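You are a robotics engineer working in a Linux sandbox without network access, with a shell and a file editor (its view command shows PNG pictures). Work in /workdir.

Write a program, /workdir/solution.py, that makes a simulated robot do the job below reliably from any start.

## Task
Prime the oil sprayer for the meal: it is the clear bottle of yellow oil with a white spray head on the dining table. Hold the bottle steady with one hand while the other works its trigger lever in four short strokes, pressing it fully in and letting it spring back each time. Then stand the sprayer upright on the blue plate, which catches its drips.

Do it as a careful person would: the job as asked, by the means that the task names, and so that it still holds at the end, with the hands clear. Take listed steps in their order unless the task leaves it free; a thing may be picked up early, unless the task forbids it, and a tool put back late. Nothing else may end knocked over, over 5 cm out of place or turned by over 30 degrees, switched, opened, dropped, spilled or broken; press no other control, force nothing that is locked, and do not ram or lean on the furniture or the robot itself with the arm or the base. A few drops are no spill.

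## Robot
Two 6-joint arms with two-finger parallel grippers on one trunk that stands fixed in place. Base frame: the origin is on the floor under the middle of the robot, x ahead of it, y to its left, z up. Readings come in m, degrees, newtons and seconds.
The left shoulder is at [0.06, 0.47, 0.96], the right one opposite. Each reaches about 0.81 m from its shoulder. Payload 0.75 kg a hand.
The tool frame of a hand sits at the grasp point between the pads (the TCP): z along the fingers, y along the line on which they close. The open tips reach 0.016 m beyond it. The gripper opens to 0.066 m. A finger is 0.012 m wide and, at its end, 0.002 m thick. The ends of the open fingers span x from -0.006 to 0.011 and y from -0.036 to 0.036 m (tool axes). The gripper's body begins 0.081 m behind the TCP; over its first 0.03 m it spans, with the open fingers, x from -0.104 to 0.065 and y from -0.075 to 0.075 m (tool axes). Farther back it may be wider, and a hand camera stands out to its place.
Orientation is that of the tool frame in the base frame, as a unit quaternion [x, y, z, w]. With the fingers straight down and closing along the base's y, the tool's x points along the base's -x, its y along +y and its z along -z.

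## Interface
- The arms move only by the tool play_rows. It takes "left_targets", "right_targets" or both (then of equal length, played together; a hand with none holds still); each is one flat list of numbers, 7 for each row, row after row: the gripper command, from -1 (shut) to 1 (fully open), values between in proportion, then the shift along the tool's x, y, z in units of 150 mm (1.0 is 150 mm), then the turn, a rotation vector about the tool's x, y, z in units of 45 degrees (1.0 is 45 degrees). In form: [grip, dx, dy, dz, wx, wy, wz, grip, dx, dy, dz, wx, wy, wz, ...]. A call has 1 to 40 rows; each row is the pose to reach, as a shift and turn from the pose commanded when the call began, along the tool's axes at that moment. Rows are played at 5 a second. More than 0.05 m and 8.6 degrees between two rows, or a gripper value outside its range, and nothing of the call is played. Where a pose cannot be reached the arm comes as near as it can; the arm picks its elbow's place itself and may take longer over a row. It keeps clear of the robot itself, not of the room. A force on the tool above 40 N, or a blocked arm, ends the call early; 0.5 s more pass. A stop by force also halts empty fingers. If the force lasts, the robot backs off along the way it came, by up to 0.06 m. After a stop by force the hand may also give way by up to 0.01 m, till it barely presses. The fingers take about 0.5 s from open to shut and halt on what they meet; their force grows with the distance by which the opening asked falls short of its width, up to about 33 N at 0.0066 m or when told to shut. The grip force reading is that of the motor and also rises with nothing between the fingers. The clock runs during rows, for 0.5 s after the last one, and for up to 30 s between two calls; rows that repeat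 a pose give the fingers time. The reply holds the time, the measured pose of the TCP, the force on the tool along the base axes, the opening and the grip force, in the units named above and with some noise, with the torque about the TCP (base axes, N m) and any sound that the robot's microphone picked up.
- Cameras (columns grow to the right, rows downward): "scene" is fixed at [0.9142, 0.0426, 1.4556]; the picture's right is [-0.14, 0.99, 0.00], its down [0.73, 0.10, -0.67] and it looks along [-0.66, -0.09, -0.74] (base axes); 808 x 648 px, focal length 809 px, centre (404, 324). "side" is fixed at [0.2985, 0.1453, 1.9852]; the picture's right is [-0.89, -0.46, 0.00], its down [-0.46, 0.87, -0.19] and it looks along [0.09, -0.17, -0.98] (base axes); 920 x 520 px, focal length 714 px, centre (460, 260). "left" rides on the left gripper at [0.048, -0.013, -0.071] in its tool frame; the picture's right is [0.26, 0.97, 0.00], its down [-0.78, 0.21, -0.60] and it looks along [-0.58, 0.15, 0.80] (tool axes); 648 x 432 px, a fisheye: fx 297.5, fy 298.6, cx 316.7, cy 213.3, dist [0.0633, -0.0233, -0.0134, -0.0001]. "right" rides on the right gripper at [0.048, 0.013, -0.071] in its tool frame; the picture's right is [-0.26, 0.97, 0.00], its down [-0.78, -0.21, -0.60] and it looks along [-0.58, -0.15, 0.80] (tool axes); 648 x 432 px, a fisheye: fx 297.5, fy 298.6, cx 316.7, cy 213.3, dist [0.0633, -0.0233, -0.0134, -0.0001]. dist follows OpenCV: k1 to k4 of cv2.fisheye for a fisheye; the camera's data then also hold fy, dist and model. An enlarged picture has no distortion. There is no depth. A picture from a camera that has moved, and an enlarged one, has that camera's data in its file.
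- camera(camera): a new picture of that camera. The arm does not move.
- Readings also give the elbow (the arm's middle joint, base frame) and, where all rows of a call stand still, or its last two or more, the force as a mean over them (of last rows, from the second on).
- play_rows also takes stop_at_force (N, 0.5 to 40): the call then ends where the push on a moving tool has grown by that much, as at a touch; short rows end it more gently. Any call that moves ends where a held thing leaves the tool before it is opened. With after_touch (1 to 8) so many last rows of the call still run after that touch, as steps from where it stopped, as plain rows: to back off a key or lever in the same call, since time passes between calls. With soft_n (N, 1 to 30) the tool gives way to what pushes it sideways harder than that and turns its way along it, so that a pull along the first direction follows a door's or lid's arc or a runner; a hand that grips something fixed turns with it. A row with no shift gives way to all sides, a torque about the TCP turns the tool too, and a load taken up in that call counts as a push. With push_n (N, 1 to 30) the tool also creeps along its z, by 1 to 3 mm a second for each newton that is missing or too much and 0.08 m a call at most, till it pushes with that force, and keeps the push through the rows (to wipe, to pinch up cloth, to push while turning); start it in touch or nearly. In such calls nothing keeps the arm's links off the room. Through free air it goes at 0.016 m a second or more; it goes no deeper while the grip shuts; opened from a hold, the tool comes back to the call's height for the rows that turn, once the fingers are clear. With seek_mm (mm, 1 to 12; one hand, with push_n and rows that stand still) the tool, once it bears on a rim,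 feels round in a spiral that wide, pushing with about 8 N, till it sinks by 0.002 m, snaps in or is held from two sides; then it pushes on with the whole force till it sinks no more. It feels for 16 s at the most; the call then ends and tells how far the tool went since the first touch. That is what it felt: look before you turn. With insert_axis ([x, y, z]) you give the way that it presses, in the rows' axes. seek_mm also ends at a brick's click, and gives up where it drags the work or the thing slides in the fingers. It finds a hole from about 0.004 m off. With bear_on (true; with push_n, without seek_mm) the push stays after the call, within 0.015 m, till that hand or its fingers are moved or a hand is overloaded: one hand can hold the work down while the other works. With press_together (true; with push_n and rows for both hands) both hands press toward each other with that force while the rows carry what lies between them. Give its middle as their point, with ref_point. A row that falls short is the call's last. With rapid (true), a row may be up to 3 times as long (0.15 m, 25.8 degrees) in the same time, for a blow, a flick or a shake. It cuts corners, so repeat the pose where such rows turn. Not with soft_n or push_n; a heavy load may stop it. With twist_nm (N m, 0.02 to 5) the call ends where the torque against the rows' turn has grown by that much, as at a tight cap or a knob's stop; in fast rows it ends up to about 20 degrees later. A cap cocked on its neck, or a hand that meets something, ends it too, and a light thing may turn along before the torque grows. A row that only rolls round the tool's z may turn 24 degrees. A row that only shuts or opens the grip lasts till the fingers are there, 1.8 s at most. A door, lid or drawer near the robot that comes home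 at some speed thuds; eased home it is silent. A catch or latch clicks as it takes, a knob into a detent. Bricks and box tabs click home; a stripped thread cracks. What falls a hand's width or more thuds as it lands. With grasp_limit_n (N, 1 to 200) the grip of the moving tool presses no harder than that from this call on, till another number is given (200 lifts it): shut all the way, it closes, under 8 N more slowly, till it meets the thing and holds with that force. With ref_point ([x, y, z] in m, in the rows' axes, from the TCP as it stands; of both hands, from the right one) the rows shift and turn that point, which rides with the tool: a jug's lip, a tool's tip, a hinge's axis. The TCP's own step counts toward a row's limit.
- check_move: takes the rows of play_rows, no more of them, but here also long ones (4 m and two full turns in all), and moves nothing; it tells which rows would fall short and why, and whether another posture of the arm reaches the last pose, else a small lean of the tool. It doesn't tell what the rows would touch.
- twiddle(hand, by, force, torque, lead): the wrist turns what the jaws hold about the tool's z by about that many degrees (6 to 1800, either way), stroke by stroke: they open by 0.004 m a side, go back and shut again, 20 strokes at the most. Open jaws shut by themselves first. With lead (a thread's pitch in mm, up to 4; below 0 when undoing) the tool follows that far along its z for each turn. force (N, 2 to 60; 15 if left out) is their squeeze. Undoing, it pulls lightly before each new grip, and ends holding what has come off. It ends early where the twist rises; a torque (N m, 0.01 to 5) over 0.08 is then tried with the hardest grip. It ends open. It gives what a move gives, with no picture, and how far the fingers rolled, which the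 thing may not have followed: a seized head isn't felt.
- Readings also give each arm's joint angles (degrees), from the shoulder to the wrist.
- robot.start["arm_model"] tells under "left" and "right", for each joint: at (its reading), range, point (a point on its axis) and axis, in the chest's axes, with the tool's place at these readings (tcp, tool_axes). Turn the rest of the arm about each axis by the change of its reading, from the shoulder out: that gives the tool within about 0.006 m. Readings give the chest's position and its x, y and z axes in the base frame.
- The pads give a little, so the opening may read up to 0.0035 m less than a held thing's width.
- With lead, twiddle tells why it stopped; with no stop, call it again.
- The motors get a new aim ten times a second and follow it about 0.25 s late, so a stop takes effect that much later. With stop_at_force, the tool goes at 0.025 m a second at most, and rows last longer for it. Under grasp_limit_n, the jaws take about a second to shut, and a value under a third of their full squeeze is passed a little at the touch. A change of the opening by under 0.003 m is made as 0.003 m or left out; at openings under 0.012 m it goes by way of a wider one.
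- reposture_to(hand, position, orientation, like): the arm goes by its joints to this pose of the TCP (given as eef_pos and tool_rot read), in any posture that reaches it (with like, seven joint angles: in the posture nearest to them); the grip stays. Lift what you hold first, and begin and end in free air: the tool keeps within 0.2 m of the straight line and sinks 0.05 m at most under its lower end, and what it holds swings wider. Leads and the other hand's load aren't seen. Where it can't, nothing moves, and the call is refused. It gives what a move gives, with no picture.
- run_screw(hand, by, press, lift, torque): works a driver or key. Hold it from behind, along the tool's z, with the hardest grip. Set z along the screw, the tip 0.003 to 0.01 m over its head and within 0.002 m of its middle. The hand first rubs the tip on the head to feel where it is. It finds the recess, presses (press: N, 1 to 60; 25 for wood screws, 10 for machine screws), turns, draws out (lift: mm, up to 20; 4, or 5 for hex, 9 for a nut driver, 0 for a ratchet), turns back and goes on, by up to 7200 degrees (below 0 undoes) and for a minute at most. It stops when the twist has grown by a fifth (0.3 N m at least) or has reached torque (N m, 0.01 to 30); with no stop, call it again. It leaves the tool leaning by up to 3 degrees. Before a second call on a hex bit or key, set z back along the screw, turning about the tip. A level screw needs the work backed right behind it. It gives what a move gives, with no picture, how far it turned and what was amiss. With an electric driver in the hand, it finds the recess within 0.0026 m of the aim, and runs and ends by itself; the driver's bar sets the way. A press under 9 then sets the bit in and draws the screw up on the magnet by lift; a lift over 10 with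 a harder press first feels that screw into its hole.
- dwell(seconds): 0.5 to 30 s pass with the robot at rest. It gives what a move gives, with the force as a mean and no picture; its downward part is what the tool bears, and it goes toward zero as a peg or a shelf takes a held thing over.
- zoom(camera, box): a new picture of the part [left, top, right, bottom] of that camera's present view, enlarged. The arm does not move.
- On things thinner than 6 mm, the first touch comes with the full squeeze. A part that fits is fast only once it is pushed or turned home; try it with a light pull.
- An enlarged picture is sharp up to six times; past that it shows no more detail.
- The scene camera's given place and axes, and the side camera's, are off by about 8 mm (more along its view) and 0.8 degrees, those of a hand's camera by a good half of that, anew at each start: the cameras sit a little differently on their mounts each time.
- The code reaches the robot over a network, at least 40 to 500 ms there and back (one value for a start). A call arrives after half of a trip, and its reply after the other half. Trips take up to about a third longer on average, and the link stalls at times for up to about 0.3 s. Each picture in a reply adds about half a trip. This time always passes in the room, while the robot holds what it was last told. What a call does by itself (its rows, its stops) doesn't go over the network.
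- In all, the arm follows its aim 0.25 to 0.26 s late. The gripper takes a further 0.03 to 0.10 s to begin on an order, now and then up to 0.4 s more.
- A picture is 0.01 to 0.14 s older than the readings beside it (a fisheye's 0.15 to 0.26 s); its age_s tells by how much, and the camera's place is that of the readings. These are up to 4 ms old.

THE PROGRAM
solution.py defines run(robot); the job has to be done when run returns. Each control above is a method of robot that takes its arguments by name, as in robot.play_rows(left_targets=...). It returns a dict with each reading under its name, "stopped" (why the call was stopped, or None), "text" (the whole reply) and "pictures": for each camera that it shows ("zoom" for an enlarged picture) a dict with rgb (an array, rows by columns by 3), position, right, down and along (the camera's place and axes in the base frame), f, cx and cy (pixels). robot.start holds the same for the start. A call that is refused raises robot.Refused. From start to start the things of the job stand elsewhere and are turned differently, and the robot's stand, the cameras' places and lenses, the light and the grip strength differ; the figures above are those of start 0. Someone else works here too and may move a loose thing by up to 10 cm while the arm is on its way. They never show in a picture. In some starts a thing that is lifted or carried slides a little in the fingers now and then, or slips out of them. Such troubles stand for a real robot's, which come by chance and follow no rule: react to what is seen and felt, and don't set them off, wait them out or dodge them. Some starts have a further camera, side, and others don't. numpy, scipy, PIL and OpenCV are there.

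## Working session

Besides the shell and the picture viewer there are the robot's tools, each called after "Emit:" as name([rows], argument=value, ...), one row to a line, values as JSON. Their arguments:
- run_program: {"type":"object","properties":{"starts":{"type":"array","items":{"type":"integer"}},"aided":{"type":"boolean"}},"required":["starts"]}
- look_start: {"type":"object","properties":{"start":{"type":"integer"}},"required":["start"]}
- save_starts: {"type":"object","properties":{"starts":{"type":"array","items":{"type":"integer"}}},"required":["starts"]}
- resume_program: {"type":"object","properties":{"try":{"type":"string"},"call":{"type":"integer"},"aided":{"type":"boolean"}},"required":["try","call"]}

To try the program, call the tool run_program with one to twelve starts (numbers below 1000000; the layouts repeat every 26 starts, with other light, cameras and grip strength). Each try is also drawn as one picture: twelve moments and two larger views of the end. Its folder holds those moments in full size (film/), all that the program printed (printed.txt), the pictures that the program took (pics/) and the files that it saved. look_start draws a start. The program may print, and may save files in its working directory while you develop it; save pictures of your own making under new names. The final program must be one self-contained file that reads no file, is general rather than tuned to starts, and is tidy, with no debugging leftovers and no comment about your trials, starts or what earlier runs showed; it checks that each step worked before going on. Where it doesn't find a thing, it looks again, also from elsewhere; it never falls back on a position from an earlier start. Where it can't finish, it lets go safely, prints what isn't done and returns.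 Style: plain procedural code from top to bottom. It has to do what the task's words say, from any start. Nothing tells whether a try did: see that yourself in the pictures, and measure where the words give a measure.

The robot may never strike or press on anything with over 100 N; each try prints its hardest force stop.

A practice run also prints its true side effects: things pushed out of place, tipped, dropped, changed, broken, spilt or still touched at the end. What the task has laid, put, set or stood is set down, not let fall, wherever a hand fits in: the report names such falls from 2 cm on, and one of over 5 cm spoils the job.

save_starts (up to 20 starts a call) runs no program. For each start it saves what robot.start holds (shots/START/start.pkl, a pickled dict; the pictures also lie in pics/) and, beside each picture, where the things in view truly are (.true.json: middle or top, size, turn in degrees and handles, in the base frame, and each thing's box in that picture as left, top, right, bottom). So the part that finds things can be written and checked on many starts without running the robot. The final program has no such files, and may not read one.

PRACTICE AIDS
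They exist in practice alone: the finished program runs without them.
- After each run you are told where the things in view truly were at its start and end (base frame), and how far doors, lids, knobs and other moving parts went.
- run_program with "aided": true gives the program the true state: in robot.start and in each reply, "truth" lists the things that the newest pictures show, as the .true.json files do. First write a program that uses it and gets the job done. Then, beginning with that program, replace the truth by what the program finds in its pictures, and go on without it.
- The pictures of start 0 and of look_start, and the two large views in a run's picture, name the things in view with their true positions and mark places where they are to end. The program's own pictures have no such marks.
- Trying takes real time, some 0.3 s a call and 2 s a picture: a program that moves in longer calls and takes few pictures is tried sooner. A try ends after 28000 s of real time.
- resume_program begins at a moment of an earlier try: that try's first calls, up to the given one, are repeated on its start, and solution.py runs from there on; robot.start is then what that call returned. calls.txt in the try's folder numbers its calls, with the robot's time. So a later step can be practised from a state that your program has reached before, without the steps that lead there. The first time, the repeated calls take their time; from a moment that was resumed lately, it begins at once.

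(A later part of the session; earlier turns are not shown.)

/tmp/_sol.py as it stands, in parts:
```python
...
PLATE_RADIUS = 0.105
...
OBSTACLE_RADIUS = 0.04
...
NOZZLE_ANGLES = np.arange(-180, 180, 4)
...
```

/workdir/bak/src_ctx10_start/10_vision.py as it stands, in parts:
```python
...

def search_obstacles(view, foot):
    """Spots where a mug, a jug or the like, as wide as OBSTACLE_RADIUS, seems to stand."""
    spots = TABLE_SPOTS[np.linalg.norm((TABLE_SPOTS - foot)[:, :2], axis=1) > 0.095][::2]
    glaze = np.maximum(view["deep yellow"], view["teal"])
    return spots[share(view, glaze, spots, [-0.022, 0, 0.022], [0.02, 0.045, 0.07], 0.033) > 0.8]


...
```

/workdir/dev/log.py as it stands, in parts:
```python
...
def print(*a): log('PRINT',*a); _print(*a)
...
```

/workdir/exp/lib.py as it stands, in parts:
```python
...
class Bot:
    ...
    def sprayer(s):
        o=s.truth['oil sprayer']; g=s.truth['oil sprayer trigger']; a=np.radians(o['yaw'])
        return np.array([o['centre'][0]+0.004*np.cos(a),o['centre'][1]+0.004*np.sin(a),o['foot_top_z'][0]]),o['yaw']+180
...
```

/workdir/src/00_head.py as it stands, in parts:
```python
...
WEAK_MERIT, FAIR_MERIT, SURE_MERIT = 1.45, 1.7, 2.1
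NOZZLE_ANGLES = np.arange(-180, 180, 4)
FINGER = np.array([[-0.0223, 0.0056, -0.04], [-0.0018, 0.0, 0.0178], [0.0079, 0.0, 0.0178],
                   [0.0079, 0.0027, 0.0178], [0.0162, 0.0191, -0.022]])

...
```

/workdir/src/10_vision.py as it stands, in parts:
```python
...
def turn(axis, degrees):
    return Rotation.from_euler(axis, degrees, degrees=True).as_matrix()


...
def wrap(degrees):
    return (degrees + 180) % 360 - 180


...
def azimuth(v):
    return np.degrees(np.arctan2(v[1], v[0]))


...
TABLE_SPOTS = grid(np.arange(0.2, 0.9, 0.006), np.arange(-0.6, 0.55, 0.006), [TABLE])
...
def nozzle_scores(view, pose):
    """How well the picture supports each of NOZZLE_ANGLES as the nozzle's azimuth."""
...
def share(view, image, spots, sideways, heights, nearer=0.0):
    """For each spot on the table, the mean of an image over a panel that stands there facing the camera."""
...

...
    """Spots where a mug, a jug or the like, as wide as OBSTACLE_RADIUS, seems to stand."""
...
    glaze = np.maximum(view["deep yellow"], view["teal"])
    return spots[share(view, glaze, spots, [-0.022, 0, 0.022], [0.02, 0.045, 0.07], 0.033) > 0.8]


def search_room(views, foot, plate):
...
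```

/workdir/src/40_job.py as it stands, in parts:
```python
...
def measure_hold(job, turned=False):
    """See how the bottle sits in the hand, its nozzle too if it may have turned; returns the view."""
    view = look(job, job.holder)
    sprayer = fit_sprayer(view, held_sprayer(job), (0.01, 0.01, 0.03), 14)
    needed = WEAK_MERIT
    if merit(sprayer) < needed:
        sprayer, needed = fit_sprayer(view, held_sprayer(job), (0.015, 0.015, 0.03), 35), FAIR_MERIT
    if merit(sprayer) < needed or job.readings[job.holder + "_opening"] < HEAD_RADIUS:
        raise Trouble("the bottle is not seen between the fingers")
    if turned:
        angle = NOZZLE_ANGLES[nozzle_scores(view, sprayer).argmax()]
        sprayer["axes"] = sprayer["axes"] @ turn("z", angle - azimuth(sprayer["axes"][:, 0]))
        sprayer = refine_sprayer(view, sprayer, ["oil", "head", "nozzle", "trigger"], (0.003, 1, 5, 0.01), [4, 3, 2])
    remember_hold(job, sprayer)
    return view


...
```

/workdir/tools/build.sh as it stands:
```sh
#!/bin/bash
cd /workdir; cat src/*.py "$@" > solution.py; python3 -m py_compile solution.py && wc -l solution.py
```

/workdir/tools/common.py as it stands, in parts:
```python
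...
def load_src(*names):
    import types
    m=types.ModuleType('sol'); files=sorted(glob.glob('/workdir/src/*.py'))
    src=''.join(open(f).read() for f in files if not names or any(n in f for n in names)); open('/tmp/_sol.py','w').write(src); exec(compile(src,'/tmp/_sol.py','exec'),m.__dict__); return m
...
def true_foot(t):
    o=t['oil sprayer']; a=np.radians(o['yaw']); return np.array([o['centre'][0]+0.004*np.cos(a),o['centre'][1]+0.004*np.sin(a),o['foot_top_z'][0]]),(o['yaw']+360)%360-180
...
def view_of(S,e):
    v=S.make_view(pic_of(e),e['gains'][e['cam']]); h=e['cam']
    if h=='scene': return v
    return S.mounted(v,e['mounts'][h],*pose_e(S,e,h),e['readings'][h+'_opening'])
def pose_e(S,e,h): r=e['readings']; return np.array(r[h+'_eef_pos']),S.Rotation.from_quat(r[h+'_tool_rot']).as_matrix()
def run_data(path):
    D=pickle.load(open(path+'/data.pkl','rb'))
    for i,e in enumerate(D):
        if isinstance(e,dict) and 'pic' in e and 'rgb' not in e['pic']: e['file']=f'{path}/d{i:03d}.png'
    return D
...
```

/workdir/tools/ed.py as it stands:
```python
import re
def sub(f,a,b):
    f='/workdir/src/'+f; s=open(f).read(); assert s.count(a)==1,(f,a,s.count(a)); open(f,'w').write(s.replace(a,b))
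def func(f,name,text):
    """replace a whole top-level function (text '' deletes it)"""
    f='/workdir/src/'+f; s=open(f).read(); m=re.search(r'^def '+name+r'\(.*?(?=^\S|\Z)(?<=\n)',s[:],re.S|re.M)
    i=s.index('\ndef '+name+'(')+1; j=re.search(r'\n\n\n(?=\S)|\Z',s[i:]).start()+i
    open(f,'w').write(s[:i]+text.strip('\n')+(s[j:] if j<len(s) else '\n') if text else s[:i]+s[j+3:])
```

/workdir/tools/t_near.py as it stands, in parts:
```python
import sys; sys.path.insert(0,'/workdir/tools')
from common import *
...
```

```bash
cd /workdir; export OMP_NUM_THREADS=1 OPENBLAS_NUM_THREADS=1; grep -n "READY_GAP\|FINGER_WEDGE\|\"neck\")\|travel(job, hand, joints_of" src/*.py; cat > /tmp/e.py <<'EOF'
import sys; sys.path.insert(0,'/workdir/tools')
from ed import *
func('10_vision.py','search_obstacles','''
def search_obstacles(view, foot, plate):
    """Spots where a mug, a jug or the like, as wide as OBSTACLE_RADIUS, seems to stand."""
    spots = TABLE_SPOTS[(np.linalg.norm(TABLE_SPOTS - foot, axis=1) > 0.095)
                        & (np.linalg.norm(TABLE_SPOTS - plate, axis=1) > PLATE_RADIUS + 0.015)][::2]
    glaze = np.maximum(view["deep yellow"], view["teal"])
    return spots[share(view, glaze, spots, [-0.022, 0, 0.022], [0.02, 0.045, 0.07], 0.033) > 0.8]
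''')
sub('40_job.py','search_obstacles(view, foot)','search_obstacles(view, foot, plate)')
EOF
python3 /tmp/e.py
cat > tools/t_nozzle.py <<'EOF'
import sys; sys.path.insert(0,'/workdir/tools')
from common import *
from multiprocessing import Pool
S=load_src(); np.set_printoptions(suppress=True,linewidth=200,precision=1)
J=[]
for r in sorted(glob.glob('/workdir/runs/0*/data.pkl')):
    n=r.split('/')[-2]
    if int(n[:3])<int(sys.argv[1]): continue
    try: D=run_data(r[:-9])
    except Exception: continue
    J+=[(n,i,e) for i,e in enumerate(D) if isinstance(e,dict) and e.get('tag','').endswith('grasp') and e.get('holder') and e.get('fits') and 'oil sprayer' in e['truth']]
def one(j):
    n,i,e=j; v=view_of(S,e); f=e['fits'][0]; p=f['result']; prior=S.azimuth(f['start']['axes'][:,0]); true=true_foot(e['truth'])[1]
    sc=S.nozzle_scores(v,p); d=S.azimuth(pose_e(S,e,e['holder'])[1][:,2])
    return n,i,prior,true,d,sc
with Pool(2) as pool: R=pool.map(one,J)
pickle.dump(R,open('/tmp/noz.pkl','wb'))
for n,i,prior,true,d,sc in R:
    a=S.NOZZLE_ANGLES[sc.argmax()]; k=np.abs(S.wrap(S.NOZZLE_ANGLES-true))<=6
    print(f"{n}:{i} skew {S.wrap(true-d):.0f} prior err {S.wrap(prior-true):.0f} fit err {S.wrap(a-true):.0f} best {sc.max():.1f} at true {sc[k].max():.1f}")
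EOF
time python3 tools/t_nozzle.py 26
```

```text
src/00_head.py:55:FINGER_WEDGE = -7.4
src/00_head.py:66:READY_GAP = 0.036
src/30_plan.py:28:    return (trigger_tip(sprayer) + axes @ [READY_GAP, side * (PRESS_OVERLAP - standoff), 0],
src/30_plan.py:29:            axes @ turn("y", PRESS_ROLL) @ aim(side * (90 + FINGER_WEDGE), PRESS_PITCH))
src/40_job.py:254:    travel(job, hand, joints_of(job, hand))
src/40_job.py:326:        seen = fit_sprayer(view, sprayer, 0.03, 9, "neck") if near else fit_sprayer(view, sprayer, 0.06, 7)
src/40_job.py:371:            swung = spin(side * (READY_GAP - 0.002 + 0.0006 * job.push) / HAND * axis) @ tool
src/40_job.py:406:        travel(job, hand, joints_of(job, hand))
027_start1:7 skew -134 prior err 1 fit err 81 best 1.7 at true 0.0
027_start12:11 skew 61 prior err -1 fit err -1 best 6.8 at true 6.8
027_start12:37 skew 84 prior err 3 fit err -1 best 11.6 at true 11.6
027_start12:52 skew 80 prior err 4 fit err -4 best 13.4 at true 13.4
027_start12:65 skew 32 prior err -2 fit err 138 best 0.0 at true 0.0
027_start12:78 skew 83 prior err 2 fit err -2 best 11.8 at true 11.8
027_start12:92 skew 82 prior err 3 fit err -1 best 11.2 at true 11.2
027_start12:111 skew 97 prior err -4 fit err 8 best 16.1 at true 10.9
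027_start12:126 skew 93 prior err -2 fit err 10 best 16.3 at true 12.6
027_start12:146 skew 93 prior err -2 fit err 6 best 16.8 at true 16.8
027_start12:171 skew 91 prior err -3 fit err 9 best 17.1 at true 6.8
027_start13:10 skew -86 prior err -3 fit err -7 best 9.0 at true 8.0
027_start13:32 skew -90 prior err 3 fit err 3 best 10.3 at true 10.3
027_start13:62 skew -94 prior err 3 fit err 3 best 11.3 at true 11.3
027_start2:8 skew -168 prior err 0 fit err -160 best 1.6 at true 0.0
027_start2:25 skew 94 prior err 1 fit err 5 best 18.1 at true 18.1
027_start24:8 skew 90 prior err -1 fit err -1 best 20.5 at true 20.5
027_start24:31 skew 89 prior err -1 fit err -1 best 18.8 at true 18.8
027_start3:7 skew 94 prior err -5 fit err -1 best 13.0 at true 13.0
028_start1:7 skew -134 prior err 1 fit err 77 best 3.0 at true -1.1
028_start1:18 skew -150 prior err 1 fit err 97 best 1.0 at true 0.0
028_start1:39 skew -66 prior err -177 fit err -1 best 15.3 at true 15.3
028_start1:53 skew -87 prior err 1 fit err -3 best 19.0 at true 19.0
028_start1:62 skew -87 prior err 1 fit err -3 best 19.3 at true 19.3
028_start1:71 skew -86 prior err -0 fit err -4 best 18.9 at true 18.9
028_start1:91 skew -91 prior err -1 fit err -9 best 7.8 at true 5.0
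028_start1:105 skew -93 prior err -0 fit err -4 best 9.4 at true 9.4
028_start12:10 skew 61 prior err -1 fit err -1 best 6.8 at true 6.8
028_start12:34 skew 92 prior err -1 fit err -5 best 17.1 at true 17.1
028_start12:76 skew 93 prior err -4 fit err 8 best 14.9 at true 13.7
028_start12:93 skew -86 prior err -3 fit err -3 best 8.8 at true 8.8
028_start16:8 skew -117 prior err 3 fit err -1 best 4.7 at true 4.7
028_start16:21 skew -114 prior err 1 fit err -3 best 9.1 at true 9.1
028_start16:41 skew -66 prior err 5 fit err -3 best 21.6 at true 21.6
028_start16:51 skew -66 prior err 5 fit err -3 best 20.2 at true 20.2
028_start16:72 skew 87 prior err 4 fit err 8 best 8.5 at true 3.9
028_start19:8 skew 131 prior err 2 fit err -2 best 9.3 at true 9.3
028_start19:22 skew 88 prior err 3 fit err 3 best 17.7 at true 17.7
028_start19:31 skew 89 prior err 2 fit err 6 best 18.4 at true 18.4
028_start20:8 skew 159 prior err 3 fit err -121 best 1.4 at true -2.0
028_start20:19 skew 166 prior err 3 fit err 143 best 0.7 at true 0.0
028_start20:34 skew 95 prior err 1 fit err 1 best 10.8 at true 10.8
028_start20:45 skew -91 prior err 2 fit err -2 best 19.6 at true 19.6
028_start20:77 skew 66 prior err -1 fit err -1 best 6.5 at true 6.5
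028_start23:11 skew 136 prior err 1 fit err -175 best 1.2 at true 0.0
028_start23:21 skew 136 prior err 1 fit err 1 best 1.3 at true 1.3
028_start23:34 skew 137 prior err -0 fit err -176 best 1.0 at true 0.0
028_start23:51 skew 136 prior err 1 fit err -175 best 0.9 at true 0.0
028_start23:60 skew 137 prior err -0 fit err -176 best 0.5 at true 0.5
028_start23:69 skew 136 prior err 1 fit err -175 best 1.1 at true 0.0
028_start23:83 skew 136 prior err 1 fit err -175 best 0.7 at true 0.5
028_start23:97 skew 136 prior err 1 fit err 1 best 1.0 at true 1.0
028_start23:106 skew 141 prior err 1 fit err -179 best 1.1 at true 0.0
028_start23:115 skew 141 prior err 1 fit err -179 best 1.3 at true 0.0
028_start23:130 skew 76 prior err 13 fit err 5 best 21.0 at true 21.0
028_start23:161 skew -140 prior err 0 fit err 100 best 2.1 at true -1.7
028_start23:175 skew -89 prior err -3 fit err -3 best 11.2 at true 11.2
031_start11:7 skew 11 prior err -3 fit err -63 best 0.7 at true 0.0
031_start11:21 skew -89 prior err -0 fit err -4 best 21.9 at true 21.9
031_start15:7 skew -15 prior err -1 fit err -37 best 0.0 at true 0.0
031_start15:23 skew 83 prior err 8 fit err 0 best 16.5 at true 16.5
031_start15:53 skew 88 prior err -0 fit err 4 best 13.1 at true 13.1
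031_start15:75 skew 91 prior err -3 fit err 5 best 14.9 at true 14.9
031_start2:7 skew -88 prior err 0 fit err 16 best 5.1 at true 1.5
031_start2:16 skew -88 prior err 0 fit err 16 best 4.8 at true 3.1
031_start2:35 skew 18 prior err 1 fit err 177 best 0.0 at true 0.0
031_start2:52 skew -88 prior err 0 fit err -4 best 16.6 at true 16.6
031_start21:7 skew 143 prior err -1 fit err -1 best 1.7 at true 1.7
031_start21:32 skew 89 prior err 2 fit err 2 best 17.6 at true 17.6
031_start22:8 skew 97 prior err 3 fit err -1 best 14.3 at true 14.3
031_start22:28 skew -90 prior err -2 fit err -6 best 5.2 at true 5.2
031_start22:61 skew -97 prior err 5 fit err -3 best 8.0 at true 8.0
031_start5:7 skew -23 prior err -0 fit err -32 best 0.6 at true 0.0
031_start5:24 skew 86 prior err 5 fit err 1 best 16.5 at true 16.5
032_start11:9 skew 11 prior err -3 fit err -63 best 0.9 at true 0.0
032_start11:24 skew -87 prior err -2 fit err -2 best 20.9 at true 20.9
032_start11:36 skew -89 prior err -2 fit err -2 best 19.1 at true 19.1
032_start14:8 skew -92 prior err 1 fit err -3 best 20.8 at true 20.8
032_start15:10 skew -15 prior err -1 fit err -37 best 0.3 at true 0.0
032_start15:29 skew 84 prior err 8 fit err 0 best 16.7 at true 16.7
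032_start15:51 skew 91 prior err -2 fit err 6 best 14.0 at true 14.0
032_start15:72 skew 90 prior err 2 fit err 6 best 14.9 at true 14.9
032_start15:90 skew 90 prior err 2 fit err 6 best 14.3 at true 14.3
032_start15:109 skew 90 prior err -2 fit err 6 best 14.2 at true 14.2
032_start15:128 skew 91 prior err 1 fit err 5 best 14.7 at true 14.7
032_start15:146 skew -180 prior err 2 fit err 126 best 0.4 at true 0.0
032_start15:160 skew 165 prior err -2 fit err 142 best 0.4 at true 0.0
032_start15:174 skew 151 prior err 1 fit err 1 best 0.4 at true 0.4
032_start15:189 skew 117 prior err -0 fit err 4 best 11.5 at true 11.5
032_start15:204 skew 78 prior err -1 fit err 3 best 17.1 at true 17.1
032_start15:218 skew 137 prior err -0 fit err 12 best 2.8 at true 0.6
032_start15:233 skew 93 prior err -1 fit err 3 best 13.4 at true 13.4
032_start15:253 skew -178 prior err 0 fit err 124 best 0.7 at true 0.0
032_start15:267 skew -163 prior err -0 fit err 8 best 0.0 at true 0.0
032_start15:282 skew 88 prior err 1 fit err 5 best 14.4 at true 14.4
032_start15:300 skew 163 prior err 0 fit err 144 best 0.5 at true 0.0
032_start15:315 skew 148 prior err 0 fit err 12 best 0.0 at true -0.1
032_start15:329 skew 113 prior err 0 fit err 4 best 12.7 at true 12.7
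032_start15:345 skew 133 prior err 0 fit err 12 best 4.8 at true 3.7
032_start15:359 skew 164 prior err -1 fit err 11 best 0.0 at true 0.0
032_start15:374 skew 88 prior err 4 fit err 8 best 14.1 at true 11.2
032_start15:392 skew 179 prior err 0 fit err 128 best 0.8 at true 0.0
032_start15:406 skew -167 prior err 0 fit err 12 best 0.0 at true 0.0
032_start15:422 skew 158 prior err -1 fit err 151 best 0.7 at true 0.0
032_start15:436 skew 123 prior err -2 fit err 6 best 8.7 at true 8.7
032_start15:450 skew 144 prior err -3 fit err 9 best 0.2 at true -0.6
032_start15:465 skew 78 prior err -1 fit err 3 best 15.7 at true 15.7
032_start17:8 skew -166 prior err 0 fit err -164 best 0.6 at true 0.0
032_start17:34 skew 93 prior err -1 fit err -5 best 18.0 at true 18.0
032_start17:62 skew 95 prior err -4 fit err -4 best 16.2 at true 16.2
032_start7:8 skew -22 prior err -2 fit err -138 best 0.0 at true 0.0
032_start7:21 skew -23 prior err 0 fit err -28 best 0.1 at true 0.0
032_start7:38 skew 94 prior err -2 fit err -2 best 15.5 at true 15.5
032_start7:67 skew 96 prior err -5 fit err -1 best 16.7 at true 16.7
032_start9:8 skew -140 prior err 1 fit err -11 best 1.9 at true 1.5
032_start9:22 skew -156 prior err -2 fit err -166 best 0.2 at true 0.0
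032_start9:33 skew -130 prior err 2 fit err -6 best 10.4 at true 10.4
032_start9:48 skew -90 prior err -2 fit err -2 best 7.1 at true 7.1
032_start9:73 skew -94 prior err 3 fit err -21 best 2.7 at true -5.5
032_start9:84 skew -93 prior err 2 fit err 2 best 11.9 at true 11.9
real	0m7.636s
user	0m13.572s
sys	0m0.283s
```

```bash
cd /workdir; cat > /tmp/e.py <<'EOF'
import sys; sys.path.insert(0,'/workdir/tools')
from ed import *
sub('40_job.py','''    if turned:
        angle = NOZZLE_ANGLES[nozzle_scores(view, sprayer).argmax()]
        sprayer["axes"] = sprayer["axes"] @ turn("z", angle - azimuth(sprayer["axes"][:, 0]))
''','''    scores = nozzle_scores(view, sprayer) if turned else np.zeros(1)
    if scores.max() > CLEAR_NOZZLE:
        sprayer["axes"] = sprayer["axes"] @ turn("z", NOZZLE_ANGLES[scores.argmax()] - azimuth(sprayer["axes"][:, 0]))
''')
sub('00_head.py','NOZZLE_ANGLES = np.arange(-180, 180, 4)\n','NOZZLE_ANGLES = np.arange(-180, 180, 4)\nCLEAR_NOZZLE = 6\n')
EOF
python3 /tmp/e.py; tools/build.sh dev/log.py; python3 -c "import solution"
```

```text
1439 solution.py
```

Emit:
run_program(starts=[15,11,7,17], aided=true)

```text
start 15: the program ran to its end; ended at 315 s after 159 calls; force stops 0; side effects: none; picture: runs/034_start15/film.png
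truly, at the start (base frame, m): oil sprayer middle [0.543, -0.187, 0.87], turned 145.0 degrees; oil sprayer trigger middle [0.574, -0.209, 0.943], turned to -0.0 degrees (shut 0.0, open 20.0); side plate middle [0.56, 0.07, 0.761], turned 90.0 degrees; mug middle [0.674, -0.367, 0.798], turned -110.0 degrees
truly, at the end (base frame, m): oil sprayer middle [0.556, 0.082, 0.875], turned -45.0 degrees; oil sprayer trigger middle [0.529, 0.109, 0.948], turned to -0.0 degrees (shut 0.0, open 20.0); side plate middle [0.56, 0.07, 0.761], turned 90.0 degrees
truly, parts that move: oil sprayer trigger turns from 0 (shut) to 20 (open) degrees: -0 at the start, -0 to 20 on the way, -0 at the end
The sprayer is primed and stands on the blue plate.

start 11: the program ran to its end; ended at 227 s after 134 calls; force stops 0; side effects: none; picture: runs/034_start11/film.png
truly, at the start (base frame, m): oil sprayer middle [0.536, -0.176, 0.87], turned -169.0 degrees; oil sprayer trigger middle [0.573, -0.169, 0.943], turned to -0.0 degrees (shut 0.0, open 20.0); side plate middle [0.478, 0.054, 0.761], turned -90.0 degrees; mug middle [0.624, -0.367, 0.798], turned -110.0 degrees
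truly, at the end (base frame, m): oil sprayer middle [0.49, 0.063, 0.875], turned 176.0 degrees; oil sprayer trigger middle [0.527, 0.061, 0.948], turned to -0.0 degrees (shut 0.0, open 20.0); side plate middle [0.478, 0.054, 0.761], turned -90.0 degrees
truly, parts that move: oil sprayer trigger turns from 0 (shut) to 20 (open) degrees: -0 at the start, -0 to 20 on the way, -0 at the end
The sprayer is primed and stands on the blue plate.

start 7: the program ran to its end; ended at 318 s after 182 calls; force stops 0; side effects: none; picture: runs/034_start7/film.png
truly, at the start (base frame, m): oil sprayer middle [0.559, -0.131, 0.87], turned 138.0 degrees; oil sprayer trigger middle [0.587, -0.156, 0.943], turned to -0.0 degrees (shut 0.0, open 20.0); side plate middle [0.51, 0.07, 0.761], turned 90.0 degrees
truly, at the end (base frame, m): oil sprayer middle [0.517, 0.074, 0.875], turned -27.0 degrees; oil sprayer trigger middle [0.483, 0.091, 0.948], turned to -0.0 degrees (shut 0.0, open 20.0); side plate middle [0.51, 0.07, 0.761], turned 90.0 degrees
truly, parts that move: oil sprayer trigger turns from 0 (shut) to 20 (open) degrees: -0 at the start, -0 to 20 on the way, -0 at the end
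Starting again: a move of the right hand was stopped: stopped in row 7 (right hand): the held thing left the tool; the commanded pose is now the measured one
The sprayer is primed and stands on the blue plate.

start 17: the program ran to its end; ended at 279 s after 168 calls; force stops 0; side effects: none; picture: runs/034_start17/film.png
truly, at the start (base frame, m): oil sprayer middle [0.526, -0.168, 0.87], turned 101.0 degrees; oil sprayer trigger middle [0.533, -0.205, 0.943], turned to -0.0 degrees (shut 0.0, open 20.0); side plate middle [0.525, 0.064, 0.761], turned 0.0 degrees
truly, at the end (base frame, m): oil sprayer middle [0.526, 0.068, 0.875], turned -52.0 degrees; oil sprayer trigger middle [0.502, 0.098, 0.948], turned to -0.0 degrees (shut 0.0, open 20.0); side plate middle [0.525, 0.064, 0.761], turned 0.0 degrees
truly, parts that move: oil sprayer trigger turns from 0 (shut) to 20 (open) degrees: -0 at the start, -0 to 20 on the way, -0 at the end
The sprayer is primed and stands on the blue plate.
```

```bash
cd /workdir; cat tools/st.py; python3 tools/st.py 034_start15 034_start11 034_start7 034_start17; for s in 15 11 7 17; do tail -1 runs/034_start$s/log.txt; done
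```

```text
# compact view of the strokes in a run's log
import sys,re
for r in sys.argv[1:]:
    print('==',r)
    for l in open(f'/workdir/runs/{r}/log.txt'):
        l=l.strip()
        if l.startswith('trigger_angle'):
            m=re.match(r'trigger_angle (\S+) grip point in tool \[(.*?)\] axis \[(.*?)\] nozzle (\S+) \[true \(.*?,.*?,(.*?)\) nz \S+ tilt (\S+) trig (\S+)\] (.*)',l)
            if m: print(f"  true {m[7]:5s} seen {float(m[1]):5.1f} tilt {m[6]} z {m[5]} grip {m[2]} ax {' '.join(m[3].split()[1:])} nz {m[4]} {m[8]}")
            else: print('  ',l[:150])
        elif l.startswith(('TROUBLE','STOPPED','PRINT','REACH')): print('  ',l[:150])
== 034_start15
  true -0.0  seen  -1.0 tilt 2 z 0.799 grip -0.4  0.3 -1.5 ax 0.8 -16.6 nz 82.8 [39] push 8.0 F [15.0, 6.0] o0.0571
  true 12.3  seen  12.2 tilt 2 z 0.799 grip -0.5  0.2 -1.6 ax 0.3 -16. nz 83.6 [40] push 8.0 F [6.0, 23.0] o0.0571
  true 14.4  seen  14.6 tilt 2 z 0.799 grip -0.5  0.1 -1.6 ax -0. -15.4 nz 84.1 [41] push 10.0 F [11.0, 22.0] o0.0571
  true 14.9  seen  15.0 tilt 2 z 0.799 grip -0.7  0.1 -1.6 ax -0.4 -15.2 nz 84.3 [42] push 12.0 F [20.0, 20.0] o0.057
  true 16.3  seen  16.3 tilt 4 z 0.799 grip -1.3 -0.2 -2.1 ax -2. -14.9 nz 85.0 [43] push 14.0 F [14.0, 12.0] o0.0571
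  true 18.8  seen  18.9 tilt 4 z 0.800 grip -1.5 -0.2 -2.  ax -2. -14.7 nz 84.1 [44] push 16.0 F [17.0, 25.0] o0.057
  true 20.0  seen  20.2 tilt 4 z 0.800 grip -1.7 -0.4 -2.1 ax -2.5 -14.4 nz 84.7 [45] push 18.0 F [28.0, 22.0] o0.0571
  true 20.0  seen  20.1 tilt 6 z 0.800 grip -2.2 -0.5 -2.4 ax -3.8 -14.3 nz 84.4 [46] push 20.0 F [19.0, 19.0] o0.0575
  true -0.0  seen  -2.7 tilt 4 z 0.799 grip -2.  -0.4 -2.4 ax -3.2 -14.6 nz 84.3 [47] push 18.0 F [3.0, 10.0] o0.0571
  true 20.0  seen  20.3 tilt 5 z 0.802 grip -1.9 -0.5 -2.5 ax -3.4 -14.2 nz 85.2 [48] push 18.0 F [36.0, 30.0] o0.0573
  true -0.0  seen  -2.3 tilt 4 z 0.799 grip -1.9 -0.4 -2.6 ax -3.3 -15.6 nz 85.3 [49] push 18.0 F [4.0, 10.0] o0.0571
  true 20.0  seen  20.3 tilt 5 z 0.802 grip -1.8 -0.4 -2.7 ax -3.3 -15.2 nz 85.0 [50] push 18.0 F [26.0, 20.0] o0.0571
  true -0.0  seen  -2.3 tilt 4 z 0.802 grip -1.8 -0.4 -2.8 ax -3.2 -16.1 nz 85.3 [51] push 18.0 F [9.0, 13.0] o0.0571
  true 20.0  seen  20.2 tilt 5 z 0.804 grip -1.7 -0.5 -2.8 ax -3.5 -15.3 nz 85.8 [52] push 18.0 F [13.0, 26.0] o0.0573
  true -0.0  seen  -2.1 tilt 4 z 0.800 grip -1.8 -0.4 -2.9 ax -3.4 -16.2 nz 85.8 [53] push 18.0 F [13.0, 5.0] o0.0571
   PRINT The sprayer is primed and stands on the blue plate.
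== 034_start11
  true -0.0  seen  -0.4 tilt 1 z 0.785 grip -0.9  0.1 -1.4 ax 0.1 -15.3 nz -89.0 [34] push 8.0 F [4.0, 6.0] o0.057
  true 17.0  seen  16.1 tilt 3 z 0.783 grip -1.3  0.4 -1.9 ax 1.2 -15.9 nz -90.0 [35] push 8.0 F [14.0, 23.0] o0.0571
  true 18.0  seen  18.0 tilt 3 z 0.783 grip -1.4  0.3 -1.9 ax 1.3 -15.8 nz -90.7 [36] push 10.0 F [14.0, 12.0] o0.0571
  true 19.7  seen  19.1 tilt 3 z 0.784 grip -1.4  0.4 -2.  ax 1.7 -15.8 nz -90.1 [37] push 12.0 F [19.0, 27.0] o0.0571
  true 20.0  seen  19.6 tilt 4 z 0.784 grip -1.7  0.5 -2.1 ax 2.2 -15.7 nz -90.9 [38] push 14.0 F [16.0, 8.0] o0.0573
  true -0.0  seen   0.8 tilt 2 z 0.786 grip -1.7  0.5 -2.1 ax 2.4 -15.7 nz -90.3 [39] push 12.0 F [4.0, 3.0] o0.0573
  true 20.0  seen  20.0 tilt 4 z 0.784 grip -1.8  0.5 -2.2 ax 2.5 -15.7 nz -92.0 [40] push 12.0 F [20.0, 28.0] o0.0574
  true -0.0  seen   0.0 tilt 3 z 0.786 grip -1.8  0.5 -2.4 ax 2.7 -16.7 nz -90.2 [41] push 12.0 F [7.0, 11.0] o0.0574
  true 20.0  seen  19.8 tilt 5 z 0.784 grip -1.9  0.6 -2.4 ax 2.8 -16.7 nz -92.2 [42] push 12.0 F [21.0, 16.0] o0.0576
  true -0.0  seen  -0.5 tilt 4 z 0.785 grip -2.   0.6 -2.7 ax 3.1 -18.3 nz -90.8 [43] push 12.0 F [3.0, 6.0] o0.0575
  true 20.0  seen  19.8 tilt 5 z 0.783 grip -1.9  0.6 -2.8 ax 3. -18.6 nz -92.7 [44] push 12.0 F [20.0, 14.0] o0.0576
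  true -0.0  seen  -0.4 tilt 5 z 0.785 grip -1.9  0.6 -2.8 ax 3.1 -19.3 nz -91.3 [45] push 12.0 F [5.0, 10.0] o0.0575
   PRINT The sprayer is primed and stands on the blue plate.
== 034_start7
   STOPPED play_rows stopped in row 7 (right hand): the held thing left the tool; the commanded pose is now the measured one | t: 33.9
   PRINT Starting again: a move of the right hand was stopped: stopped in row 7 (right hand): the held thing left the tool; the commanded pose is now the
  true -0.0  seen   0.1 tilt 2 z 0.787 grip -0.4  0.2 -1.2 ax -0.4 -15.5 nz 89.2 [47] push 8.0 F [2.0, 4.0] o0.0571
  true 8.1   seen   9.1 tilt 2 z 0.788 grip -0.4  0.1 -1.2 ax -0.4 -15.6 nz 90.8 [48] push 8.0 F [20.0, 11.0] o0.0571
  true 8.1   seen   8.4 tilt 3 z 0.787 grip -0.4  0.1 -1.3 ax -0.4 -15.9 nz 89.2 [49] push 10.6 F [13.0, 12.0] o0.0571
  true 12.4  seen  12.4 tilt 3 z 0.788 grip -0.4  0.1 -1.3 ax -0.4 -15.9 nz 89.4 [50] push 14.3 F [20.0, 24.0] o0.0571
  true 17.5  seen  17.8 tilt 3 z 0.788 grip -0.7 -0.  -1.4 ax -1. -15.7 nz 89.4 [51] push 17.6 F [24.0, 19.0] o0.0571
  true 20.0  seen  20.1 tilt 3 z 0.788 grip -0.8 -0.1 -1.4 ax -1.3 -15.7 nz 89.4 [52] push 19.6 F [19.0, 22.0] o0.0571
  true 20.0  seen  20.5 tilt 4 z 0.788 grip -1.  -0.2 -1.6 ax -2. -15.6 nz 89.7 [53] push 21.6 F [20.0, 24.0] o0.0571
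  true -0.0  seen   1.8 tilt 3 z 0.787 grip -1.1 -0.1 -1.6 ax -2. -15.6 nz 91.2 [54] push 19.6 F [10.0, 12.0] o0.0571
  true 20.0  seen  20.1 tilt 3 z 0.789 grip -1.  -0.2 -1.6 ax -2. -15.6 nz 89.5 [55] push 19.6 F [26.0, 21.0] o0.0571
  true -0.0  seen   1.7 tilt 3 z 0.788 grip -1.1 -0.1 -1.6 ax -2.1 -15.6 nz 91.0 [56] push 19.6 F [10.0, 6.0] o0.0571
  true 20.0  seen  20.1 tilt 4 z 0.790 grip -1.1 -0.2 -1.7 ax -2.3 -15.6 nz 89.5 [57] push 19.6 F [32.0, 27.0] o0.0574
  true -0.0  seen   1.1 tilt 3 z 0.788 grip -1.2 -0.2 -1.8 ax -2.4 -16.4 nz 91.0 [58] push 19.6 F [2.0, 5.0] o0.0574
  true 20.0  seen  20.2 tilt 4 z 0.789 grip -1.2 -0.2 -1.9 ax -2.4 -16.4 nz 89.8 [59] push 19.6 F [32.0, 27.0] o0.0574
  true -0.0  seen   1.5 tilt 4 z 0.786 grip -1.2 -0.1 -1.9 ax -2.4 -17.2 nz 91.6 [60] push 19.6 F [13.0, 5.0] o0.0574
   PRINT The sprayer is primed and stands on the blue plate.
== 034_start17
  true -0.0  seen   1.6 tilt 1 z 0.785 grip  1.4  0.1 -1.3 ax -0.2 -15.6 nz 89.2 [45] push 8.0 F [17.0, 4.0] o0.0566
  true 11.2  seen  10.5 tilt 1 z 0.787 grip  1.4  0.  -1.4 ax -0.2 -15.9 nz 87.3 [46] push 8.0 F [5.0, 16.0] o0.0566
  true 12.8  seen  13.2 tilt 1 z 0.788 grip  1.5  0.1 -1.5 ax -0.3 -16.1 nz 87.9 [47] push 10.3 F [8.0, 12.0] o0.0566
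  true 14.4  seen  14.8 tilt 1 z 0.787 grip  1.4  0.  -1.5 ax -0.5 -16.1 nz 88.0 [48] push 12.4 F [19.0, 11.0] o0.0566
  true 17.3  seen  17.6 tilt 1 z 0.788 grip  1.3  0.  -1.6 ax -0.6 -16. nz 88.0 [49] push 14.4 F [36.0, 16.0] o0.0566
  true 19.6  seen  19.9 tilt 1 z 0.788 grip  1.3  0.  -1.7 ax -1. -15.9 nz 88.1 [50] push 16.4 F [15.0, 25.0] o0.0566
  true 20.0  seen  20.3 tilt 1 z 0.788 grip  1.2 -0.  -2.  ax -1.4 -15.8 nz 88.0 [51] push 18.4 F [25.0, 25.0] o0.0569
  true -0.0  seen  -0.3 tilt 0 z 0.786 grip  0.9 -0.1 -1.9 ax -1.5 -16.1 nz 88.5 [52] push 16.4 F [4.0, 4.0] o0.0569
  true 20.0  seen  20.4 tilt 1 z 0.788 grip  1.1 -0.1 -1.9 ax -1.6 -15.8 nz 88.3 [53] push 16.4 F [21.0, 21.0] o0.0569
  true -0.0  seen  -0.8 tilt 1 z 0.787 grip  0.9 -0.1 -1.9 ax -1.6 -16.7 nz 88.6 [54] push 16.4 F [2.0, 7.0] o0.0569
  true 20.0  seen  20.1 tilt 2 z 0.789 grip  1.2 -0.1 -2.1 ax -1.7 -16.5 nz 87.4 [55] push 16.4 F [16.0, 18.0] o0.0569
  true -0.0  seen   2.4 tilt 1 z 0.786 grip  1.  -0.1 -2.1 ax -1.7 -17.1 nz 90.6 [56] push 16.4 F [9.0, 8.0] o0.0569
  true 20.0  seen  20.6 tilt 2 z 0.790 grip  1.1 -0.1 -2.1 ax -1.8 -17. nz 88.8 [57] push 16.4 F [27.0, 27.0] o0.0569
  true -0.0  seen   1.9 tilt 2 z 0.787 grip  1.1 -0.1 -2.3 ax -1.9 -17.7 nz 90.4 [58] push 16.4 F [10.0, 5.0] o0.0569
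   PRINT The sprayer is primed and stands on the blue plate.
END calls 158 cpu 57.1 [true (0.559,0.079,0.755) nz 135 tilt 0 trig -0.0]
END calls 134 cpu 54.3 [true (0.486,0.063,0.755) nz -4 tilt 0 trig -0.0]
END calls 181 cpu 68.6 [true (0.521,0.072,0.755) nz 153 tilt 0 trig -0.0]
END calls 167 cpu 58.6 [true (0.528,0.065,0.755) nz 128 tilt 0 trig -0.0]
```

View /workdir/runs/034_start7/film.png

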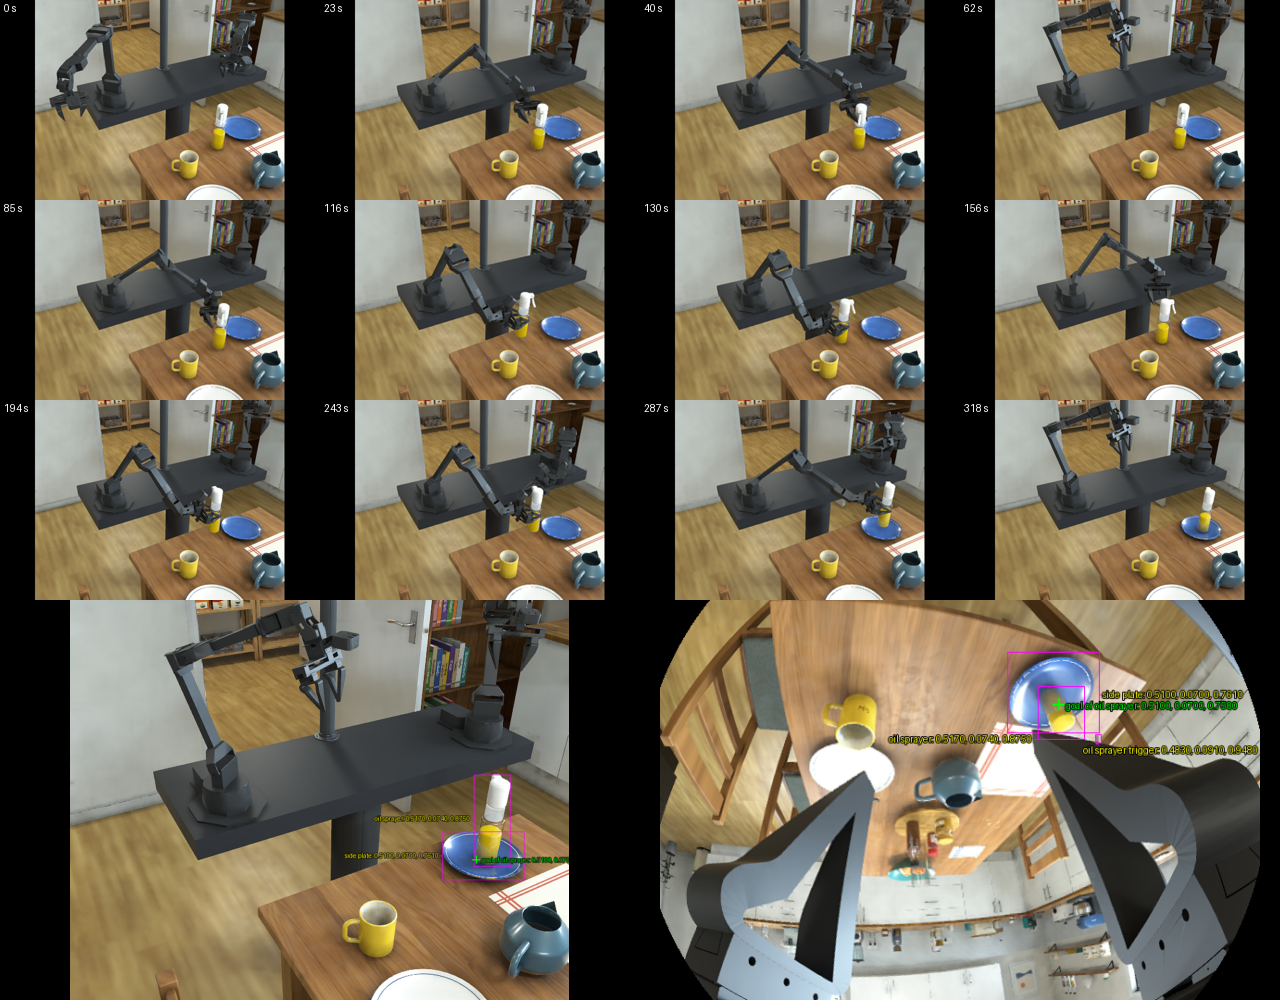

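```bash
cd /workdir; cp -r src bak/src_run034
```

```text
(no output)
```

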